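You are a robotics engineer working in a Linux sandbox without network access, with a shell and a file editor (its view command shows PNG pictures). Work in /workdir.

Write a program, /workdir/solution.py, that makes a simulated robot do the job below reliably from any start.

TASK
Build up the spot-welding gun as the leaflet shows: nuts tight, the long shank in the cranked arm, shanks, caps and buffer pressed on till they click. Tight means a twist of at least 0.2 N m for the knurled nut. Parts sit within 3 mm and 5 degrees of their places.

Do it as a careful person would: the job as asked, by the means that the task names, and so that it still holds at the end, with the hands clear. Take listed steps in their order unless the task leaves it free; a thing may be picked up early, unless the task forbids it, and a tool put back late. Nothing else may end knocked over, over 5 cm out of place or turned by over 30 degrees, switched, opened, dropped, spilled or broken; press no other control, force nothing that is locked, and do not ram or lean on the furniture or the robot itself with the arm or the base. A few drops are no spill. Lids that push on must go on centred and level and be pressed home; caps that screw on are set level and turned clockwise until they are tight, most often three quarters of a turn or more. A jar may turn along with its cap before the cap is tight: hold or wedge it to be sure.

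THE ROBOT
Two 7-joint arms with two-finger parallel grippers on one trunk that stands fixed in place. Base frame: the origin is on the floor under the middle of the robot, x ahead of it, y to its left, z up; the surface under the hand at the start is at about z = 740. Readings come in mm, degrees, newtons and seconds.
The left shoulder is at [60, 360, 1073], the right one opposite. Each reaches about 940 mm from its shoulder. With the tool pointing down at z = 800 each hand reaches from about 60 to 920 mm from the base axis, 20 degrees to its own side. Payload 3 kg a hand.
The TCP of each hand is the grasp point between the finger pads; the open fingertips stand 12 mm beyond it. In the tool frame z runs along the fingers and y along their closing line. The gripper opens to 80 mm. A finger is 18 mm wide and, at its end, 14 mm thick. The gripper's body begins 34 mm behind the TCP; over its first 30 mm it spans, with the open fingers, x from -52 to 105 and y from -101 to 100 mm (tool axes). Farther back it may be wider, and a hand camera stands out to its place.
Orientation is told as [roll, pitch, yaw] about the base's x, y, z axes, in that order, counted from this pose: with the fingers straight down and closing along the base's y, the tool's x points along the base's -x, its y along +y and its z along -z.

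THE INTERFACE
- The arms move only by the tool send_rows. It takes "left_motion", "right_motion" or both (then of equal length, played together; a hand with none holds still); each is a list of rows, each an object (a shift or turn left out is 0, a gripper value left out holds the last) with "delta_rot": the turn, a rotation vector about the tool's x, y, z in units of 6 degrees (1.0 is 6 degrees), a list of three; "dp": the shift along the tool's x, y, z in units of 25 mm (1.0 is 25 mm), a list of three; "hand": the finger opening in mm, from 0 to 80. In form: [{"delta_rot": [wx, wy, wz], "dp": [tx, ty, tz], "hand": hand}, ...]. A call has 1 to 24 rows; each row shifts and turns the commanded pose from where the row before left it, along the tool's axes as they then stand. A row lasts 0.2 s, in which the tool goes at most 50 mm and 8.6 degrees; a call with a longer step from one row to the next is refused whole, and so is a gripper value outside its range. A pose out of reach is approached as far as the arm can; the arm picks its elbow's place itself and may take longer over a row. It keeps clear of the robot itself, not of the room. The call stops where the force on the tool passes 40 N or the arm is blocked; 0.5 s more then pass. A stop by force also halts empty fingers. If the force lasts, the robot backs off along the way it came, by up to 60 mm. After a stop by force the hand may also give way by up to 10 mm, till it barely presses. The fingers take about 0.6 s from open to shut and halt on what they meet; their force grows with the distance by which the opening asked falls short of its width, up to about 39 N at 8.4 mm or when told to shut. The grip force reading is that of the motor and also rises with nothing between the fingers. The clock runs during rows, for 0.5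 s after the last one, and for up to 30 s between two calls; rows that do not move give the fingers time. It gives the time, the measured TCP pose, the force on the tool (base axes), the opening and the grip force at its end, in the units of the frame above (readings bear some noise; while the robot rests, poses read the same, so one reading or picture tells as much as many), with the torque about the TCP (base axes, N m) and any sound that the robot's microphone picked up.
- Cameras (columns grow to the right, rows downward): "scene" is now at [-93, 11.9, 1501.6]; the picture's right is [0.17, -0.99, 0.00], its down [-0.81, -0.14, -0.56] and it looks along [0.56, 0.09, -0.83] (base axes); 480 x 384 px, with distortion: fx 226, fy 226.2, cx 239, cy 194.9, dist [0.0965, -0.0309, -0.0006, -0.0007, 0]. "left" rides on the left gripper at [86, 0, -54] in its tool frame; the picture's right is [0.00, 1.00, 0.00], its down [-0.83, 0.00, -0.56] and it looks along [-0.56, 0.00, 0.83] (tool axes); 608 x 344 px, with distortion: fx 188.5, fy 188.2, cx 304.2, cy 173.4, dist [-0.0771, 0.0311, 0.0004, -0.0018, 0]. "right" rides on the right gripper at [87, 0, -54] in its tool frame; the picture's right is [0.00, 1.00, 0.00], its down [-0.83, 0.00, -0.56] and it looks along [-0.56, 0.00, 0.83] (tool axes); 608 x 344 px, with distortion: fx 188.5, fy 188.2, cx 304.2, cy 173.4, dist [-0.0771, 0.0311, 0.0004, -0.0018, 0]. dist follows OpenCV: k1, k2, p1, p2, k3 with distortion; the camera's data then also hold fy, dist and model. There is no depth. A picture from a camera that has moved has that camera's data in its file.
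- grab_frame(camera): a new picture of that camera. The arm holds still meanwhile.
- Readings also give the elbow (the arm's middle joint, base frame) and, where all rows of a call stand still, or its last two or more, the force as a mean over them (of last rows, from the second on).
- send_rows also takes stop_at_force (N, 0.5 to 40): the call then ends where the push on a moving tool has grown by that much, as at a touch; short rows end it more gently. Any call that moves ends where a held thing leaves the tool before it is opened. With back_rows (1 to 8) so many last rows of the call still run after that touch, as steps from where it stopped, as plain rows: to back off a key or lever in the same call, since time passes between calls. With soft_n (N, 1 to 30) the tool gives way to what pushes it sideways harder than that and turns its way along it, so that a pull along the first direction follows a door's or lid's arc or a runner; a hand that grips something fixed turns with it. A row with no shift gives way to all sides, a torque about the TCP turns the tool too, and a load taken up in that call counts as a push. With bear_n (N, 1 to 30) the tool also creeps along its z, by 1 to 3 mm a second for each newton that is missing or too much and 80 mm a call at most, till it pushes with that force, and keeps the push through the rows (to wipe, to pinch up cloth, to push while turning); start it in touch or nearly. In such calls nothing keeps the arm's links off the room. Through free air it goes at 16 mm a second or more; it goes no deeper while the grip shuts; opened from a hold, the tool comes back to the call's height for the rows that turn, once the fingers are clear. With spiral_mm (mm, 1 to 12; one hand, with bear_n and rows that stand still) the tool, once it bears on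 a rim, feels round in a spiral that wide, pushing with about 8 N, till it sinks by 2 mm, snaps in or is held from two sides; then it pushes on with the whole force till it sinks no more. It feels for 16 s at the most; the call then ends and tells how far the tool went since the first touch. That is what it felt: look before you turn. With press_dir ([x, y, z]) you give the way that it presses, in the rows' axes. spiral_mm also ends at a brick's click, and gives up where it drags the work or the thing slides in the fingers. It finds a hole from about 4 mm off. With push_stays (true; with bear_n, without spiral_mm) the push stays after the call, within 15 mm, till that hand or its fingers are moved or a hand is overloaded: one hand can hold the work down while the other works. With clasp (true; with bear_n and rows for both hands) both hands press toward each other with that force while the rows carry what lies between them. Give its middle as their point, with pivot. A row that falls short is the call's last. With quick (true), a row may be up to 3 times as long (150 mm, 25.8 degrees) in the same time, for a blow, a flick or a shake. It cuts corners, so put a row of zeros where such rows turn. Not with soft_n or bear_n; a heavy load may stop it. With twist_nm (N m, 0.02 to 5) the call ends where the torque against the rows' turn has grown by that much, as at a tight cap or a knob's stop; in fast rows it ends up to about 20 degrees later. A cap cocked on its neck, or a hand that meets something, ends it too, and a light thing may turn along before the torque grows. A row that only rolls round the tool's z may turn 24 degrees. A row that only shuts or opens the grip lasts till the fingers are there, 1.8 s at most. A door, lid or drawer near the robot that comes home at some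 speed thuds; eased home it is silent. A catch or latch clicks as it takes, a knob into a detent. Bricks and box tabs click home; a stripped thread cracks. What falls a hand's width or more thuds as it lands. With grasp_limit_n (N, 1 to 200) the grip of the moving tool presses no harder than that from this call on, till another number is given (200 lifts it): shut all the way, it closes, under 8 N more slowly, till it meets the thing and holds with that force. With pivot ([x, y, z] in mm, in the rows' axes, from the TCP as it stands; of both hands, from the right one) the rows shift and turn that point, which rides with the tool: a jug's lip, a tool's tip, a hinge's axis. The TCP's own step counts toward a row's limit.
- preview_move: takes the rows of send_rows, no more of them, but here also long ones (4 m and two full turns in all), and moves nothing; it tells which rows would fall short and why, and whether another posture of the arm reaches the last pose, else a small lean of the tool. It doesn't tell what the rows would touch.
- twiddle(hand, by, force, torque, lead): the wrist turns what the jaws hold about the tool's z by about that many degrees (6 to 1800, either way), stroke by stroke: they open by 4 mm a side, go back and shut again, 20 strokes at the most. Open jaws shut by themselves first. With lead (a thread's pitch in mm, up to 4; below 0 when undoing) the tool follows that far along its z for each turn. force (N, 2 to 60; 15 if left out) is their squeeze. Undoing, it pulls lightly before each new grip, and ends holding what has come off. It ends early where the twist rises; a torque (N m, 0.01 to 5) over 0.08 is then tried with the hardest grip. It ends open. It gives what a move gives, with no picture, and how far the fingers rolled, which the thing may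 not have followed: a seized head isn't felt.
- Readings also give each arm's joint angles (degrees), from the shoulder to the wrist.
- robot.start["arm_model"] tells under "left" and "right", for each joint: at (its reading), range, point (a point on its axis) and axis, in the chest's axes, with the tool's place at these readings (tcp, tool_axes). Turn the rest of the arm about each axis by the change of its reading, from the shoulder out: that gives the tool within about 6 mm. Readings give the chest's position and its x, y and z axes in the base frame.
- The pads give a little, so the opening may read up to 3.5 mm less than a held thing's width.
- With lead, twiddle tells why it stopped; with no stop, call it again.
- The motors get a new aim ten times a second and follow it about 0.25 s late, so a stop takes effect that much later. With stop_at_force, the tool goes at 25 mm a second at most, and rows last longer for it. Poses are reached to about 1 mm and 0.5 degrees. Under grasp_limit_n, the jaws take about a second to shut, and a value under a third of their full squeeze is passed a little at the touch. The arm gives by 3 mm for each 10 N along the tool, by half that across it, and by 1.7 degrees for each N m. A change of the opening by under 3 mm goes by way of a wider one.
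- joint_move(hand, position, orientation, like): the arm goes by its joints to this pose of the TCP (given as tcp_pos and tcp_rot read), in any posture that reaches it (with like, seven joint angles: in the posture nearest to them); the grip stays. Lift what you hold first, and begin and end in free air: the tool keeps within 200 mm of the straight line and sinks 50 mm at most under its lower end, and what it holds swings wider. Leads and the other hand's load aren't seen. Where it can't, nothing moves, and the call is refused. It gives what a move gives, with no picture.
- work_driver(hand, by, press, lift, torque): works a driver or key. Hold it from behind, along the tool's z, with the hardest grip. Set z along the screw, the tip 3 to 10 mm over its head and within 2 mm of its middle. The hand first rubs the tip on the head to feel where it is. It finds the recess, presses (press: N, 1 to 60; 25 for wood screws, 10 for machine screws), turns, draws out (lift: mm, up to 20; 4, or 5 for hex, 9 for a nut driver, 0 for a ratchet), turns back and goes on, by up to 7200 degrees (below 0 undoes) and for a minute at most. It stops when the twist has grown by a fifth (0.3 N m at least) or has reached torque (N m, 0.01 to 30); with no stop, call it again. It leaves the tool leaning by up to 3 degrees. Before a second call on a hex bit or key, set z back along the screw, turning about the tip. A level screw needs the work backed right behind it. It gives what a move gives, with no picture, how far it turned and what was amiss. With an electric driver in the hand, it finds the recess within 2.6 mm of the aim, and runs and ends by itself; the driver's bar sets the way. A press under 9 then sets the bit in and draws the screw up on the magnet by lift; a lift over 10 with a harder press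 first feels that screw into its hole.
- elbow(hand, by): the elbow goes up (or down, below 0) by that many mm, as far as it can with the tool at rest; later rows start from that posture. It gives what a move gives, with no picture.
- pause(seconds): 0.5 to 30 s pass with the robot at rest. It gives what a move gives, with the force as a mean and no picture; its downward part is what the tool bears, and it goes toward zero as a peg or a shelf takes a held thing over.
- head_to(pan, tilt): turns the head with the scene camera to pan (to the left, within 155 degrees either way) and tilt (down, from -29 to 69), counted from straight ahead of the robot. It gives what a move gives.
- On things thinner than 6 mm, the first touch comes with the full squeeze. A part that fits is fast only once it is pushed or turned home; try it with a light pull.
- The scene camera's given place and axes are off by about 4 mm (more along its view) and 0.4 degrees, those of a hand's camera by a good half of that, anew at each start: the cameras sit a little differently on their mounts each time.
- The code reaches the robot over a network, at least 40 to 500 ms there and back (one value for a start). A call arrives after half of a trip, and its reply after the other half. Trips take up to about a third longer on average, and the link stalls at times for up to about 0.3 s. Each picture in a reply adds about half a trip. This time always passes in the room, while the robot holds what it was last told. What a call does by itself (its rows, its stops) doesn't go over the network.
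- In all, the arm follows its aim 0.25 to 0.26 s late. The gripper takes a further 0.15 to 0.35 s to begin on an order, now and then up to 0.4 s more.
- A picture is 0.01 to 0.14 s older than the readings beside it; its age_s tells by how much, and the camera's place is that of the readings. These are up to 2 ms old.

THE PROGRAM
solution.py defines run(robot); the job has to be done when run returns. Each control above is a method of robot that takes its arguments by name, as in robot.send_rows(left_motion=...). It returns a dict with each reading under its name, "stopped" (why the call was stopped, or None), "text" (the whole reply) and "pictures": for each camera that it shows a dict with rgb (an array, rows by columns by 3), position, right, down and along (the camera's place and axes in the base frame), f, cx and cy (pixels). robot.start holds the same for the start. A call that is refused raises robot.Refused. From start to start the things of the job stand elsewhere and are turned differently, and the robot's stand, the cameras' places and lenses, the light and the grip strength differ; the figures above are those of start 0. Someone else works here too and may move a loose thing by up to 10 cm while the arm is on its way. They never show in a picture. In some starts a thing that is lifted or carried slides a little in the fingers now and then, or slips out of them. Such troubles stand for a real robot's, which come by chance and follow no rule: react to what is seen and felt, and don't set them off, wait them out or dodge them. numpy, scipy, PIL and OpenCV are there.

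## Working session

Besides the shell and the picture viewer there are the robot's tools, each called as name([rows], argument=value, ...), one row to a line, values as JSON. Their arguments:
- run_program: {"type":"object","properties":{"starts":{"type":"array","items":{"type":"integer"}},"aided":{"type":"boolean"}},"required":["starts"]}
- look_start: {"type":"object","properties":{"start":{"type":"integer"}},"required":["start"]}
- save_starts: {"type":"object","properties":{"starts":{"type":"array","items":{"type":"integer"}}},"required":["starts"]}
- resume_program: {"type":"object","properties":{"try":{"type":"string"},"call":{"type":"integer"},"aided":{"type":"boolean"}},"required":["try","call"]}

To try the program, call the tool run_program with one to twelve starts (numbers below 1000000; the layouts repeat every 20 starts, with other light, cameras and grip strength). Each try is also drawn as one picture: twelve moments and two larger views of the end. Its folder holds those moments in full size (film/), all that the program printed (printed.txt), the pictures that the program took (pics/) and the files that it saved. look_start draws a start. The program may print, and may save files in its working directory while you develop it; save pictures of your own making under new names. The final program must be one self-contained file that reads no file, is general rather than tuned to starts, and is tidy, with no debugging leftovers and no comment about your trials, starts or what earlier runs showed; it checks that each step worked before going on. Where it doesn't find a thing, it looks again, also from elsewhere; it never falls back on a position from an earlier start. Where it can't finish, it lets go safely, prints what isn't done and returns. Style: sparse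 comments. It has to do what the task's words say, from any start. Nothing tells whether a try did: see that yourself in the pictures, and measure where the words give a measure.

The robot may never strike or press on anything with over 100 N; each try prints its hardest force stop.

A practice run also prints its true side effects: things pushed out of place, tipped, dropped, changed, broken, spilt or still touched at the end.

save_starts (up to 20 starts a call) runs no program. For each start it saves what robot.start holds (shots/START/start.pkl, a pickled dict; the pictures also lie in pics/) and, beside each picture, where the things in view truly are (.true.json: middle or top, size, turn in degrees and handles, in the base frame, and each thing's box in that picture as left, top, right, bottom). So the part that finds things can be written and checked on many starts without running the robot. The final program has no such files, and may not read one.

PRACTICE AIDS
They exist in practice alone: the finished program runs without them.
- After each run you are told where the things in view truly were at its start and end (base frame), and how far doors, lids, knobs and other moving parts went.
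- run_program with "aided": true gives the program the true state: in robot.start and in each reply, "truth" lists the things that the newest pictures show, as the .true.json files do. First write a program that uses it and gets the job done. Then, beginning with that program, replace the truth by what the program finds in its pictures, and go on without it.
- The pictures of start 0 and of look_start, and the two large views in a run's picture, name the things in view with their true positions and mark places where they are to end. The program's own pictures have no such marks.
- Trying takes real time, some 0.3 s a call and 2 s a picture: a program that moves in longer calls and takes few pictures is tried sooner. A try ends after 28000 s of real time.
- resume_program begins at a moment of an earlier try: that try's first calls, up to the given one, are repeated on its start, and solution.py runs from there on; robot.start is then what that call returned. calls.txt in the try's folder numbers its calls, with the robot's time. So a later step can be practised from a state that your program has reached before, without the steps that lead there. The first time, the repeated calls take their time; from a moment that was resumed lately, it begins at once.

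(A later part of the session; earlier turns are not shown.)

```bash
cd /workdir && cat src/m_job.py src/k_steps.py
```

```text
# ---------------------------------------------------------------- getting about and keeping track

# Points of the gun frame to look at: x, y, z, the camera's distance and its swing round the point.
CALIBRATION_LOOKS = {
    'left': [(-20, -40, 35, 250, 0), (-20, -60, 35, 165, 60), (20, -20, 35, 190, -65), (-60, 0, 35, 175, 170)],
    'right': [(120, -40, 35, 250, 0), (60, -70, 35, 170, -55), (180, 0, 35, 200, 70), (300, 0, 35, 170, -170)],
}
SURVEY_LOOKS = {
    'left': [(-230, 90, 0, 230, 0), (-450, 80, 0, 240, 0), (-470, -150, 0, 240, 0), (-250, -150, 0, 230, 0), (-40, -210, 0, 230, 0)],
    'right': [(240, 150, 0, 220, 0), (450, 130, 0, 230, 0), (480, -80, 0, 230, 0), (330, -60, 0, 190, 0), (430, -270, 0, 230, 0),
              (260, -230, 0, 220, 0), (100, -190, 0, 220, 0)],
}


class Unfinished(Exception):
    pass


class Station:
    """The two arms, and what they have seen of the bench."""

    def __init__(self, robot):
        self.robot, self.sounds = robot, []
        self.arms = [Arm(robot, name, self.sounds) for name in ('left', 'right')]
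        self.bench = self.lifts = None
        self.sides = itertools.cycle((0, 30, -30))

    @property
    def clicks(self):
        return self.sounds.count('snap') - self.sounds.count('pop')

    def park(self, arm):
        goal = tool_pose((310, 540 * arm.side, 1040), -10 * arm.side)
        if not arm.parked:
            arm.parked = self.go(arm, goal) if self.bench else arm.send(eased(arm.arc(arm.aim, goal), 42))

    def travel(self, arm, goal, gap=None):
        """Takes the arm to the goal, with the other out of the way. Without a gap the fingers stay as they are."""
        self.park(self.arms[arm is self.arms[0]])
        arm.parked = False
        return self.go(arm, goal, gap)

    def go(self, arm, goal, gap=None):
        for failed in (False, True):
            rise, onward = route(self.bench, arm, goal, max(arm.gap, gap or 0))
            if not arm.send(rise):
                break
            if arm.elbow_sag > 65 and not arm.lost_load:
                arm.raise_elbow()
            if failed or abs(arm.joints[2]) > 80 or abs(arm.joints[4]) > 100:
                self.unwind(arm)
                onward = sum(route(self.bench, arm, goal, max(arm.gap, gap or 0)), [])
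            if not arm.lost_load and arm.send(onward, gap):
                return apart(arm.aim, goal) < 3 or arm.line(goal)
            if arm.lost_load:
                return False
        arm.mishaps.append(goal)
        return False

    def unwind(self, arm):
        """Takes the arm high up and, by its joints, into its usual posture."""
        arm.line(at_height(arm.aim, 1120))
        if arm.pose[2, 3] > 1060 and not arm.lost_load:
            with contextlib.suppress(self.robot.Refused):
                arm.call('joint_move', position=[340, 540 * arm.side, 1120], orientation=[0, 0, -10 * arm.side],
                         like=[-33 * arm.side, -35, 0, 145, 0, 70, -43 * arm.side])
            arm.raise_elbow()

    def look_at(self, arm, point, distance, swing=0):
        pose = vantage(self.bench, arm, point, distance, swing)[1]
        return [arm.look()] if pose is not None and self.travel(arm, pose, 80) else []

    def tour(self, arm, looks, extra_swing=0):
        return [view for *point, distance, swing in looks
                for view in self.look_at(arm, apply(self.bench.gun, point), distance, swing + extra_swing)]

    def look_round(self, point, distance, swings):
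        def cost(arm):
            return vantage(self.bench, arm, point, distance)[0] + arm.parked / 2 + norm(point - arm.shoulder) / 300

        for arm in sorted(self.arms, key=cost):
            views = [view for swing in swings for view in self.look_at(arm, point, distance, swing)]
            if views:
                break
        return views

    def survey(self):
        for arm in self.arms:
            self.park(arm)
        scene = View(self.robot.grab_frame(camera='scene')['pictures']['scene'])
        scene.balance = bench_colour([scene])
        self.bench = Bench(*find_fixtures([scene]))
        bench, views = self.bench, []
        for arm in self.arms[::-1]:
            own = self.tour(arm, CALIBRATION_LOOKS[arm.name] + SURVEY_LOOKS[arm.name])
            arm.balance = bench_colour(own)
            for view in own:
                view.balance = arm.balance
            if not views:
                bench.gun, bench.tray = closer_pose(own, GUN_PROBES, bench.gun), closer_pose(own, TRAY_PROBES, bench.tray)
            _, gun, tray = calibrate(own, bench.gun, bench.tray)
            arm.mount, gun, tray = calibrate(own, best_of_neighbours(own[:4], GUN, gun), tray, (4, 3, 2, 1.5, 1.5))
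            if views:
                arm.rebase(bench.gun[:3, 3] - gun[:3, 3], own)
            else:
                bench.gun, bench.tray = gun, tray
            views += own
        bench.leaflet = fit(views, LEAFLET, closer_pose(views, LEAFLET_PROBES, bench.leaflet), (9, 9, 0, 0, 0, 3), (8, 5, 3, 2),
                            [(GUN, bench.gun)])
        bench.outline = bench_outline(views)
        bench.parts = identify(bench, views, KIT, bench.gun[:3, 3], 800)

    def missing(self):
        return list((collections.Counter(KIT) - collections.Counter(p.name for p in self.bench.parts)).elements())

    def review(self, views, centre, reach, sure):
        """Forgets the loose parts that are no longer where they were, and looks for all that are missing."""
        bench = self.bench
        loose, bench.parts = bench.loose(), [p for p in bench.parts if p.step]
        for view in views:
            view.expect(bench.things())
        for part in loose:
            near = [v for v in nearest_views(views, part.centre, 3) if norm(v.eye - part.centre) < 280]
            if len(near) < 2 or refined(near, part.name, part.pose, 3)[1] > 0.3:
                bench.parts.append(part)
        if self.missing():
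            for part in identify(bench, views, self.missing(), centre, reach, True, sure):
                part.just_found = part.strayed = True
                bench.parts.append(part)

    def search(self, name, point):
        """Looks for a missing part round the point, then ever wider."""
        count, side = self.missing().count(name), next(self.sides)
        views = self.look_round(point, 170, (side, side + 75, side - 75))
        for host in self.bench.parts:
            if host.step and host.name == 'cranked arm' and norm(host.centre - point) < 200:
                self.register(views, host.name)
        self.review(views, point, 130, 0.5)
        if self.missing().count(name) == count:
            for angle in range(0, 360, 72):
                views += self.look_round(point + 110 * across(angle + side), 190, (angle / 2 - 72,))
            self.review(views, point, 240, 0.5)
        for swing in (0, 70):
            if self.missing().count(name) == count:
                for arm in self.arms:
                    views += self.tour(arm, SURVEY_LOOKS[arm.name] + CALIBRATION_LOOKS[arm.name][1:], swing)
                self.review(views, self.bench.gun[:3, 3], 800, 0)

    def find_again(self, part):
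        self.bench.parts.remove(part)
        self.search(part.name, np.r_[part.centre[:2], min(part.centre[2], BENCH_LEVEL + 35)])

    def glance(self, arm, without=None):
        return arm.look().expect(self.bench.things(without))

    def register(self, views, name):
        """Measures how the fitted arm of that name lies now."""
        if name != 'gun':
            host = self.bench.fitted(name)
            for view in views:
                view.expect(self.bench.things(host))
            poses = [fit(views, host.shape, host.pose @ turn(Z, a), (0.5, 0.3, 0, 0, 0, 1.7), (7, 5, 3, 2, 1.5), about=host.pose)
                     for a in (0, -1.7, 1.7, -3.4, 3.4)]
            pose = max(poses, key=lambda T: match(views, host.shape, T))
            if edge_score(views, host.shape, pose)[1] > 100:
                self.bench.move_host(host, pose)


# ---------------------------------------------------------------- the leaflet's steps

# The part, what it sits on, its pose there, the heights over that seat at which it has to find a hole or a stud,
# and how it is made fast.
Step = collections.namedtuple('Step', 'name host seat gates fixing', defaults=[None])
SOCKETS = {'straight arm': shift(-168.2, -3.3, 10) @ turn(X, -90), 'cranked arm': shift(*CRANK_END, 10.3) @ turn(X, 90)}
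STEPS = [
    Step('straight arm', 'gun', at(-6, -100, 35), (46, 31)),
    Step('clamp plate', 'gun', at(-6, -100, 55), (26, 11)),
    Step('nut', 'gun', at(-6, -100, 65), (16,), 'screw'),
    Step('buffer', 'gun', at(*PEG, 34.5), (13,), 'click'),
    Step('washer', 'gun', at(0, 0, 30), (56, 41)),
    Step('sleeve', 'gun', at(64, 0, 30), (56, 41)),
    Step('cranked arm', 'gun', at(0, 0, 35), (51, 36)),
    Step('large bush', 'gun', at(0, 0, 35), (51, 36, 20), 'shake'),
    Step('small bush', 'cranked arm', at(*LINK, 10), (10,)),
    Step('pin', 'cranked arm', at(*LINK, -2.2), (26.2, 11.5)),
    Step('side plate', 'gun', at(32, 0, 60), (26, 11)),
    Step('nut', 'gun', at(0, 0, 70), (16,), 'screw'),
    Step('nut', 'gun', at(64, 0, 70), (16,), 'screw'),
    Step('shunt', 'cranked arm', at(38, -54, 20), (20,)),
    Step('nut', 'gun', at(38, -54, 59.2), (16,), 'screw'),
    Step('nut', 'cranked arm', at(*CRANK_STUD, 24.2), (16,), 'screw'),
    Step('short shank', 'straight arm', SOCKETS['straight arm'], (15.3,), 'click'),
    Step('long shank', 'cranked arm', SOCKETS['cranked arm'], (15.3,), 'click'),
    Step('cap', 'straight arm', SOCKETS['straight arm'] @ shift(0, 0, 29.6), (7.5,), 'click'),
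    Step('cap', 'cranked arm', SOCKETS['cranked arm'] @ shift(0, 0, 42.9), (7.5,), 'click'),
]
KIT = [step.name for step in STEPS]
MOUNTING = {step.name: step for step in STEPS}


def choose(bench, arms, parts, target):
    """What to do next to bring one of the parts to the target: ('fit' or 'relay', grip), ('drag', part, ...) or None."""
    best = np.inf, None
    options = {part: grips(bench, arms, part) for part in parts}
    for part in sorted(parts, key=lambda p: -p.pose[2, 2] * 500 + norm(p.centre - target[:3, 3])):
        cost, grip = plan_direct(bench, part, options[part], target, best[0] - 0.5)
        best = least(best, (cost, ('fit', grip)))
    for part in parts:
        if best[0] > 5:
            options[part] = with_eased(bench, part, options[part])
            cost, grip = plan_direct(bench, part, options[part], target, best[0])
            best = least(best, (cost, ('fit', grip)))
        if best[0] > 9:
            cost, grip = plan_relay(bench, arms, part, options[part], target)
            best = least(best, (cost + 4, ('relay', grip)))
        if best[0] > 9 and grip_cost(bench, arms, part) > 6:
            cost, *drag = plan_drag(bench, arms, part)
            best = least(best, (cost + 6 + 11 * (part.name in ROUND), ('drag', part, *drag)))
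    return best
```

```bash
cd /workdir && cat src/p_fit.py
```

```text
# ---------------------------------------------------------------- fitting the parts

PITCH = 1.25
THREAD = 7.6
RUN_IN = 9
PINCH_FORCES = (6, 9, 12, 15, 18)
DROOP = 0.02


def bring(station, arm, step):
    """Carries the held part to just before its seat. Gives its pose when seated and how far over that to let go."""
    grip, bench = arm.load, station.bench
    for _ in range(3):
        target = bench.seat(step)
        around = bench.obstacles(target[:3, 3], 330, grip.part)
        _, pose, drop = least(best_way_in(grip, target, around), (99, *best_way_in(grip, target, around, 2)[1:]))
        if pose is None:
            break
        spin, entry = inv(target) @ pose, shift(0, 0, step.gates[0] + RUN_IN)
        planned = pose @ entry @ inv(grip.held)
        aside = 14 * planned[:3, 0] * (1, 1, 0) * (step.fixing == 'screw')
        if not station.travel(arm, shift(aside + 15 * Z) @ planned):
            break
        view = arm.look()
        grip.part.pose = view.tool @ grip.held
        station.register([view], step.host)
        if check_hold(station, view, grip) < 0.45 and step.name not in ROUND or step.name == 'shunt' and grip.quality < 0.5:
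            arm.mishaps.append(pose @ inv(grip.held))
            break
        pose = bench.seat(step) @ spin
        before = pose @ entry @ inv(grip.held)
        if norm(rotvec(inv(planned) @ before)) < 4:
            arm.line(shift(aside + 12 * Z) @ before)
            if arm.feel(-12 * Z) > 2 or aside.any() and arm.feel(-aside, pace=5) > 2:
                break
            arm.settle(before, 0.7, grip.held[:3, 3], pose[:3, 2])
            return pose, drop
    return None, 0


def next_spot(centre, misses):
    """The likeliest place of a hole that was expected at the centre."""
    spots = centre + level_grid(-3.5, 3.5, -3.5, 3.5, 0, 0.5)[..., :2].reshape(-1, 2)
    odds = np.exp(-0.5 * (norm(spots - centre) / 1.6) ** 2)
    for miss in misses:
        odds *= 1 - 0.9 * np.exp(-(norm(spots - miss) / 1.1) ** 4)
    return spots[odds.argmax()]


def swings_away(step):
    return step.name in ELECTRODE and step.host == 'cranked arm'


def push_on(arm, step, pose, drop, firmness, lift):
    """Slides the held part onto its seat in short steps. It gives way sideways, and tries other spots where it sticks."""
    axes, held, heard = pose[:3, :3], arm.load.held, len(arm.sounds)
    home = THREAD if step.fixing == 'screw' else drop
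    # A long part tips in the fingers when it is forced.
    gentle, leeway = firmness * np.clip(170 / SHAPES[step.name].radius, 1.7, 5), 6
    if swings_away(step):
        gentle, leeway = 3, 14
    gates, misses, pressed, landed = [home, *step.gates], [], 0, 0
    centre = spot = lift * axes[2, :2]
    arm.tare()
    for _ in range(160):
        place, force = (inv(pose) @ arm.pose @ held)[:3, 3], (arm.force - arm.rest) @ axes
        height, push, clicked = place[2], force[2], 'snap' in arm.sounds[heard:]
        ahead = min([max(height - gate - 3, 0) for gate in gates if height > gate - 3] + [6])
        pressed = pressed + push / (10 if ahead else gentle) if push > (10 if ahead else gentle) else 0
        perched = step.fixing == 'shake' and height < step.gates[-1] + 3 and len(misses) > 1
        if arm.lost_load or clicked or perched or height < (home + 0.7 if drop else home - leeway) or len(misses) > 8:
            break
        if misses and height < gates[-1] - 4:
            centre, misses = spot, []
        if height < step.gates[-1] - 3:
            if step.name in ELECTRODE:
                landed = landed + push / 3 if push > 2.4 + 0.3 * norm(force[:2]) else 0
            if landed > 1.7 or push > (3.5 if height < home + 2.5 and step.fixing != 'click' else 11):
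                break
        elif pressed > 2:
            misses.append(place[:2])
            gates.append(height)
            spot = next_spot(centre, misses)
            arm.inch(axes @ (0, 0, 2.5 + push / 3.3), axes @ (*np.clip(spot - place[:2], -1.8, 1.8), 0))
            continue
        if norm(force[:2]) > 1.6:
            spot = place[:2] + 0.18 * force[:2]
        pace = 0 if landed else 0.9 if push > gentle or step.name in ELECTRODE and height < 4 else max(ahead, 1.3)
        arm.inch(axes @ (*np.clip(0.55 * (spot - place[:2]), -1.5, 1.5), -pace))
    if arm.lost_load or not (clicked or perched or home - leeway < height < min(home + leeway - 1.5, step.gates[-1] - 3)):
        return False
    arm.ease(2 if step.fixing == 'click' else 4)
    return True


def lies_true(station, arm, step, pose):
    """Looks, before letting go, whether a long part has tipped, or the cranked arm has only been pushed aside."""
    grip = arm.load
    if swings_away(step) and station.clicks < 1:
        view = arm.look()
        grip.part.pose = view.tool @ grip.held
        station.register([view], step.host)
        return (inv(station.bench.seat(step)) @ grip.part.pose)[2, 3] < step.gates[0] - 2.2
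    if step.name not in HEAVY:
        return True
    share = check_hold(station, arm.look(), grip)
    off = inv(pose) @ grip.part.pose
    return off[2, 3] < 4 and angle_between(off[:3, 2], Z) < 5 and (share > 0.88 or step.name != 'shunt')


def best_hand(station, tools, width, slack, without=None):
    """The arm, pose and opening that suit best of the given (cost, pose) pairs."""
    around = station.bench.obstacles(tools[0][1][:3, 3], 300, without)
    options = []
    for cost, tool in tools:
        room, opening = room_cost(around, BENCH_LEVEL, tool, width, slack)
        options += [(cost + room + effort(arm, tool) + arm.awkwardness(tool) + arm.parked, arm, tool, opening) for arm in station.arms]
    return (cheapest(options) + [(np.inf, None, None, None)])[0][1:]


def press_down(station, part, force):
    """Presses on the top of an upright part with a shut fingertip."""
    top = apply(part.pose, (0, 0, part.shape.points[:, 2].max()))
    tools = [(0, tool_pose(top + 8 * Z, yaw) @ shift(0, -7, -12)) for yaw in range(0, 360, 30)]
    arm, tool, _ = best_hand(station, tools, 0, (0,))
    if arm and station.travel(arm, shift(0, 0, 30) @ tool, 0):
        if come_down(arm, tool):
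            arm.tare()
            arm.press(-16 * Z, force)
        arm.nudge(30 * Z)


def lift_tip(arm, seat, back, height):
    """Rolls the pinching hand about the socket's back, so that the other finger lifts what it presses on."""
    arm.send([turned_about(arm.aim, apply(seat, back * Z), np.cross(seat[:3, 2], Z), np.degrees(height / arm.gap))] * 3)


def pinch(station, part, step):
    """Squeezes a shank or cap home against the back of its socket, so that the gun's arm bears no load.
    Tells whether the part was there."""
    bench = station.bench
    back = (inv(step.seat) @ SOCKETS[step.host])[2, 3] - 8.7
    width = part.shape.points[:, 2].max() - back - 0.7
    opening = min(width + 13, 80)

    def tools():
        seat = bench.seat(step)
        middle = apply(seat, (0, 0, back + width / 2 + 0.8))
        return [((pitch / 28) ** 2, tool_pose(middle, heading(seat[:3, 2]) + side, pitch) @ shift(0, 0, -6))
                for side in (90, -90) for pitch in PITCHES[:7]]

    arm, tool, _ = best_hand(station, tools(), opening, (0,), part)
    if arm is None or not station.travel(arm, shift(0, 0, 35) @ tool, opening):
        return False
    station.register([arm.look()], step.host)
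    tool, seat = min((T for _, T in tools()), key=lambda T: apart(T, tool)), bench.seat(step)
    there = come_down(arm, tool, 20)
    if there:
        arm.tare()
        heard = len(arm.sounds)
        arm.squeeze(4, width + 0.4)
        arm.ease(1.5)
        if part.name == 'cap' and not arm.sounds[heard:]:
            lift_tip(arm, seat, back, DROOP * width)
        for force in PINCH_FORCES:
            if there and not arm.sounds[heard:]:
                arm.squeeze(force)
                there = arm.gap > width - 4
        arm.release(opening)
        arm.line(tool)
    arm.nudge(35 * Z)
    return there


def rock(arm, seat):
    """Tips the held shank to and fro in its socket till it clicks."""
    heard, level = len(arm.sounds), np.cross(seat[:3, 2], Z)
    for up, aside in np.diff([(0, 0), (2, 0), (4, 0), (3, 2), (3, -2), (6, 0), (1, -2), (1, 2), (-2, 0), (0, 0)], axis=0):
        if not arm.sounds[heard:]:
            arm.send([turned_about(arm.aim, apply(seat, 8 * Z), up * level + aside * Z)] * 2)


def reseat(station, shank):
    """A shank that has popped loose sags in its socket. Draws it out a little and pushes it home; one that resists is left."""
    seat, long = station.bench.seat(MOUNTING[shank.name]), shank.name == 'long shank'
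    axis, point = seat[:3, 2], apply(seat, (0, 0, 29 if long else 26.5))
    tools = [((pitch / 28) ** 2, tool_pose(point, heading(axis) + half, pitch) @ shift(0, 0, -8))
             for half in (0, 180) for pitch in PITCHES[:7]]
    arm, tool, opening = best_hand(station, tools, 16, (12,), shank)
    if arm and station.travel(arm, shift(0, 0, 30) @ tool, opening):
        if come_down(arm, tool):
            clicks = station.clicks
            arm.tare()
            arm.squeeze(4)
            arm.ease(1.5)
            arm.squeeze(15)
            # The cranked arm comes along by its play.
            fast = station.clicks > clicks or arm.press((9 if long else 4.5) * axis, 3.5)
            if not fast or station.clicks < clicks:
                clicks = station.clicks
                arm.press(-(22 if long else 14) * axis, 5)
                if station.clicks == clicks:
                    rock(arm, seat)
            arm.ease()
            arm.release(opening)
        arm.nudge(30 * Z)


def click_home(station, part, step):
    """Presses till this step has brought one more click than pops; a cap may knock a shank loose."""
    if step.name not in ELECTRODE:
        for _ in range(3):
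            if station.clicks < 1:
                press_down(station, part, 14)
        return station.clicks > 0
    shanks = sorted((p for p in station.bench.parts if 'shank' in p.name and (p.step or p is part)),
                    key=lambda p: norm(p.centre - part.centre))
    for attempt in range(10):
        if attempt and station.clicks < 1:
            reseat(station, shanks[-1 if attempt in (5, 8) and 'pop' in station.sounds else 0])
        if station.clicks < 1 and not pinch(station, part, step):
            return False
    return station.clicks > 0


def hub_seat(station, view):
    """Measures the cranked arm and the gun in the same picture, and gives the arm's seat there."""
    bench = station.bench
    crank = bench.fitted('cranked arm')
    view.expect(bench.things(crank))
    poses = [fit([view], crank.shape, crank.pose @ turn(Z, a), (2, 2, 0, 0, 0, 3), (7, 5, 3, 2, 1.5), about=crank.pose)
             for a in (0, -2.5, 2.5)]
    crank.pose = max(poses, key=lambda T: match([view], crank.shape, T))
    gun = fit([view.expect(bench.things()[1:])], GUN, bench.gun, (1, 1, 0, 0, 0, 0), (3, 2, 1.5, 1.5))
    return gun @ MOUNTING[crank.name].seat


def shake_in(station, bush):
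    """The bush stands on the rim of the cranked arm's hole. Centres that arm and stirs it till the bush drops in."""
    bench = station.bench
    crank, home = bench.fitted('cranked arm'), bench.seat(MOUNTING[bush.name])

    def tools():
        return [(cost + abs(s - 40) / 8, tool_pose(apply(crank.pose, s * across(151) + 17 * Z), heading(crank.pose[:3, 0]) + yaw))
                for s in (40, 44, 36) for cost, yaw in ((0, 151), (1, -29))]

    arm, tool, opening = best_hand(station, tools(), 33, (9, 6), crank)
    if arm is None or not station.travel(arm, shift(0, 0, 35) @ tool, opening):
        return
    hub_seat(station, arm.look())
    if come_down(arm, min((T for _, T in tools()), key=lambda T: apart(T, tool))):
        arm.grip(0)
        for radius in (1.2, 1.8, 2.4):
            view = station.glance(arm, bush)
            bush.pose = height_seen([view], bush.shape, home, 20)[1]
            seat = hub_seat(station, view)
            if gone_by(bush, home) < 3:
                break
            held = inv(view.tool) @ crank.pose
            for height in (1.5, 0):
                arm.settle(shift(height * Z) @ seat @ inv(held), 0.5, held[:3, 3])
            crank.pose = seat
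            arm.send([shift(radius * across(angle)) @ arm.aim for angle in range(0, 540, 30)] + [arm.aim], stop_at_force=20)
        arm.grip(opening)
    arm.nudge(35 * Z)


def swing_crank(station, point, within):
    """Brings a point of the cranked arm to its place, by gently shutting the fingers on the arm's rod where that belongs."""
    bench = station.bench
    crank, place = bench.fitted('cranked arm'), apply(bench.gun, (*point, 0))
    for attempt in range(4):
        station.register(station.look_round(apply(crank.pose, (-70, 35, 20)), 170, (40 * attempt,)), crank.name)
        pivot = crank.pose[:3, 3]
        angle = wrap(heading(place - pivot) - heading(apply(crank.pose, (*point, 0)) - pivot))
        if abs(angle) < within:
            return
        goal = turned_about(crank.pose, pivot, Z, np.clip(angle, -6, 6))
        tools = [(0, tool_pose(apply(goal, (-148, 36, 18)), heading(goal[:3, 0]) + yaw)) for yaw in (0, 180)]
        arm, tool, opening = best_hand(station, tools, 16, (12 + 5.2 * min(abs(angle), 6),), crank)
        if arm and station.travel(arm, shift(0, 0, 30) @ tool, opening):
            if come_down(arm, tool):
                arm.squeeze(4)
                arm.squeeze(4)
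                arm.release(opening)
                bench.move_host(crank, goal)
            arm.nudge(30 * Z)


def inspect(station, views, part, step, seat):
    """Checks that the part is on its seat; if not, it counts as loose again."""
    quality, pose = height_seen(views, part.shape, seat, step.gates[0])
    if gone_by(part, pose) > 2.5 or quality < 0.35:
        more = station.look_round(apply(seat, part.shape.centre), 130, (60, -60))
        views += [view.expect(station.bench.things(part)) for view in more]
        quality, pose = height_seen(views, part.shape, seat, step.gates[0])
    if quality < 0.25:
        station.find_again(part)
    elif gone_by(part, pose) < 2.8:
        return True
    part.pose = pose
    return False


def widest_sweep(arm, around, top):
    """The tool's place for turning a nut with this top, and the yaws between which the open fingers have room."""
    yaws = arm.polar(shift(top))[1] - 45 * arm.side + np.arange(-140, 141, 5)
    best = None, [0]
    for bite in (9, 6.5, 4.5, 3.5):
        place = top + (12 - bite) * Z
        free = [around.clearance(hand_bulk(34), tool_pose(place, yaw)) > 1.3 and arm.strain(tool_pose(place, yaw)) < 1 for yaw in yaws]
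        sweep = max(([yaws[i] for i in group] for ok, group in itertools.groupby(range(len(yaws)), free.__getitem__) if ok),
                    key=len, default=[])
        if len(sweep) > 1.5 * len(best[1]):
            best = place, sweep
    return best[0], best[1][-1], best[1][0]


def roll_to(arm, yaw, pace=23, **options):
    start, angle = arm.aim, arm.polar(arm.aim)[2] - yaw
    count = int(abs(angle) / pace) + 1
    return arm.send([start @ turn(Z, angle * (i + 1) / count) for i in range(count)], **options)


def tighten(station, nut, step):
    """Runs the nut down its stud stroke by stroke, and pulls it up with the full grip. Gives the arm that did it."""
    bench = station.bench

    def top(turned):
        return apply(bench.seat(step), (0, 0, 14.6 + max(THREAD - turned / 360 * PITCH, 0)))

    around = bench.obstacles(top(0), 300, nut)
    arm = min(station.arms, key=lambda a: effort(a, tool_pose(top(2000), a.polar(shift(top(0)))[1])) + a.parked / 2)
    turned, twist_wanted = 360 / PITCH * np.clip(THREAD - (nut.pose - bench.seat(step))[2, 3], 0, THREAD), 0.28
    there = stiff = tight = False
    for _ in range(40):
        place, start, end = widest_sweep(arm, around, top(turned + 280))
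        if place is None:
            break
        if not there or not end - 3 < arm.polar(arm.aim)[2] < start + 3:
            if not station.travel(arm, tool_pose(place + 22 * Z, start), 34):
                break
            if step.host != 'gun':
                station.register([arm.look()], step.host)
            place[:2], there = top(0)[:2], True
            arm.feel(place + Z - arm.aim[:3, 3])
            arm.settle(tool_pose(place + Z, start), 0.6)
        else:
            roll_to(arm, start)
            arm.line(tool_pose(place + Z, start))
        arm.send([arm.aim, shift(-Z) @ arm.aim], 0 if stiff else 19)
        if abs(arm.gap - 24.3) > 2.7:
            break
        if stiff:
            tight, stiff = not roll_to(arm, max(end, start - 46), 2, twist_nm=twist_wanted), False
            twist_wanted = max(twist_wanted - 0.035, 0.21)
        else:
            stiff = not roll_to(arm, end, twist_nm=0.15)
            twist_wanted = twist_wanted if stiff else 0.28
        turned += start - arm.polar(arm.pose)[2]
        arm.send([arm.aim], 34)
        if tight:
            break
    arm.grip(34)
    arm.nudge(35 * Z)
    return arm if tight else None


def make_fast(station, arm, part, step):
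    """Tightens, presses or shakes down a part that is on its seat, and checks it."""
    fast = True
    if step.fixing == 'click':
        part.pose = station.bench.seat(step)
        fast = click_home(station, part, step)
    elif step.fixing == 'screw':
        fast = arm = tighten(station, part, step)
    elif step.fixing == 'shake' and (part.pose - station.bench.seat(step))[2, 3] > (5 if arm else 2.8):
        shake_in(station, part)
        arm = None
    if not fast:
        station.find_again(part)
        return False
    part.pose = station.bench.seat(step)
    if step.fixing == 'click' or inspect(station, [station.glance(arm, part)] if arm else [], part, step, part.pose):
        part.step = step
    return part.step is step


def fit_part(station, arm, step):
    grip = arm.load
    for firmness in (1,) if step.name in ('large bush', 'shunt') else (1, 2):
        pose, drop = bring(station, arm, step)
        if pose is None:
            break
        lift = next(station.lifts) if swings_away(step) else 0
        if not push_on(arm, step, pose, drop, firmness, lift) or not lies_true(station, arm, step, pose):
            arm.mishaps.append(pose @ inv(grip.held))
            if arm.lost_load:
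                break
            way_out = max(step.gates[0] + RUN_IN - (inv(pose) @ arm.pose @ grip.held)[2, 3], 1)
            if arm.feel(way_out * pose[:3, 2], 14) < RUN_IN:
                continue
        let_go(arm)
        return make_fast(station, arm, grip.part, step)
    if still_held(station, arm):
        set_down(station, arm, station.bench.seat(step))
    return False


def on_seat(part, step, seat):
    """Whether a loose part has come to lie on its seat, or so near that it only has to be made fast."""
    *aside, height = apply(inv(seat), part.centre) - part.shape.centre
    slack = {None: 2.8, 'screw': THREAD + 3, 'click': step.gates[0] - 2, 'shake': step.gates[-1] + 4}[step.fixing]
    facing = (inv(seat) @ part.pose).diagonal()
    return np.hypot(*aside) < 3 and -3 < height < slack and facing[2] > 0.99 and (part.name in ROUND or abs(facing[0]) > 0.997)


def clear_ground(station, step):
    """Moves away the loose parts that would come to lie under the part of this step."""
    bench = station.bench
    coming, target = [(SHAPES[step.name], bench.seat(step))], bench.gun @ shift(0, 0, 100)
    for _ in range(5):
        under = [part for part in bench.loose() if part.name != step.name and bench.headroom(part, coming) < 4]
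        _, grip = least((np.inf, None), *(plan_relay(bench, station.arms, p, grips(bench, station.arms, p), target) for p in under))
        if grip is None:
            break
        if take(station, grip):
            set_down(station, grip.arm, target)


def build(station, step):
    bench, stuck, tried = station.bench, 0, False
    bench.step, station.lifts = step, itertools.cycle((0, -1.3, 1.3))
    station.sounds.clear()
    if step.name in HEAVY:
        clear_ground(station, step)
    for attempt in range(16):
        if step.name in ('small bush', 'pin'):
            swing_crank(station, LINK, 0.9)
        elif tried and swings_away(step):
            swing_crank(station, CRANK_END, 1.5)
        if not bench.loose(step.name):
            station.search(step.name, bench.tray[:3, 3])
        target, parts = bench.seat(step), bench.loose(step.name)
        if not parts:
            raise Unfinished(f'the {step.name} is nowhere to be seen')
        there = [part for part in parts if on_seat(part, step, target)]
        if there and attempt % 4 < 3:
            if make_fast(station, None, there[0], step):
                return
            continue
        cost, action = choose(bench, station.arms, [part for part in parts if part.strayed], target)
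        if cost == np.inf:
            cost, action = choose(bench, station.arms, [part for part in parts if not part.strayed], target)
        if cost == np.inf:
            stuck += 1
            if stuck > 2:
                raise Unfinished(f'the hands cannot get at the {step.name}')
            station.find_again(parts[0])
        elif action[0] == 'drag':
            drag(station, *action[1:])
        elif action[0] == 'relay':
            if take(station, action[1]):
                set_down(station, action[1].arm, target)
        else:
            tried = True
            if take(station, action[1]) and fit_part(station, action[1].arm, step):
                return
    raise Unfinished(f'the {step.name} would not go on')


def true_up(station):
    """Pressing the electrodes in swings the cranked arm aside, which tips and lifts the link pin."""
    bench = station.bench
    pin = bench.fitted('pin')
    seat = bench.seat(MOUNTING['cranked arm']) @ pin.step.seat
    for within in (0.45, 0.25, 0.25, 0.25):
        swing_crank(station, CRANK_END, within)
        views = [view.expect(bench.things(pin)) for view in station.look_round(pin.centre, 130, (0, 60))]
        pin.pose = fit(views, pin.shape, height_seen(views, pin.shape, seat, 12)[1], (2, 2, 1.5, 0, 0, 0))
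        *aside, height = (pin.pose - seat)[:3, 3]
        if np.hypot(*aside) < 1.7 and height < 2.5:
            return
        press_down(station, pin, 8)
    raise Unfinished('the link pin does not sit straight')


def run(robot):
    station, to_do = Station(robot), list(STEPS)
    try:
        station.survey()
        while to_do:
            build(station, to_do[0])
            to_do.pop(0)
        true_up(station)
    except (Unfinished, robot.Refused) as trouble:
        print(f'Stopped: {trouble}. Not fitted: {", ".join(step.name for step in to_do) or "nothing"}.')
    for arm in station.arms:
        if arm.load:
            arm.feel((BENCH_LEVEL - arm.pose[2, 3]) * Z, 3)
            let_go(arm)
        station.park(arm)
```

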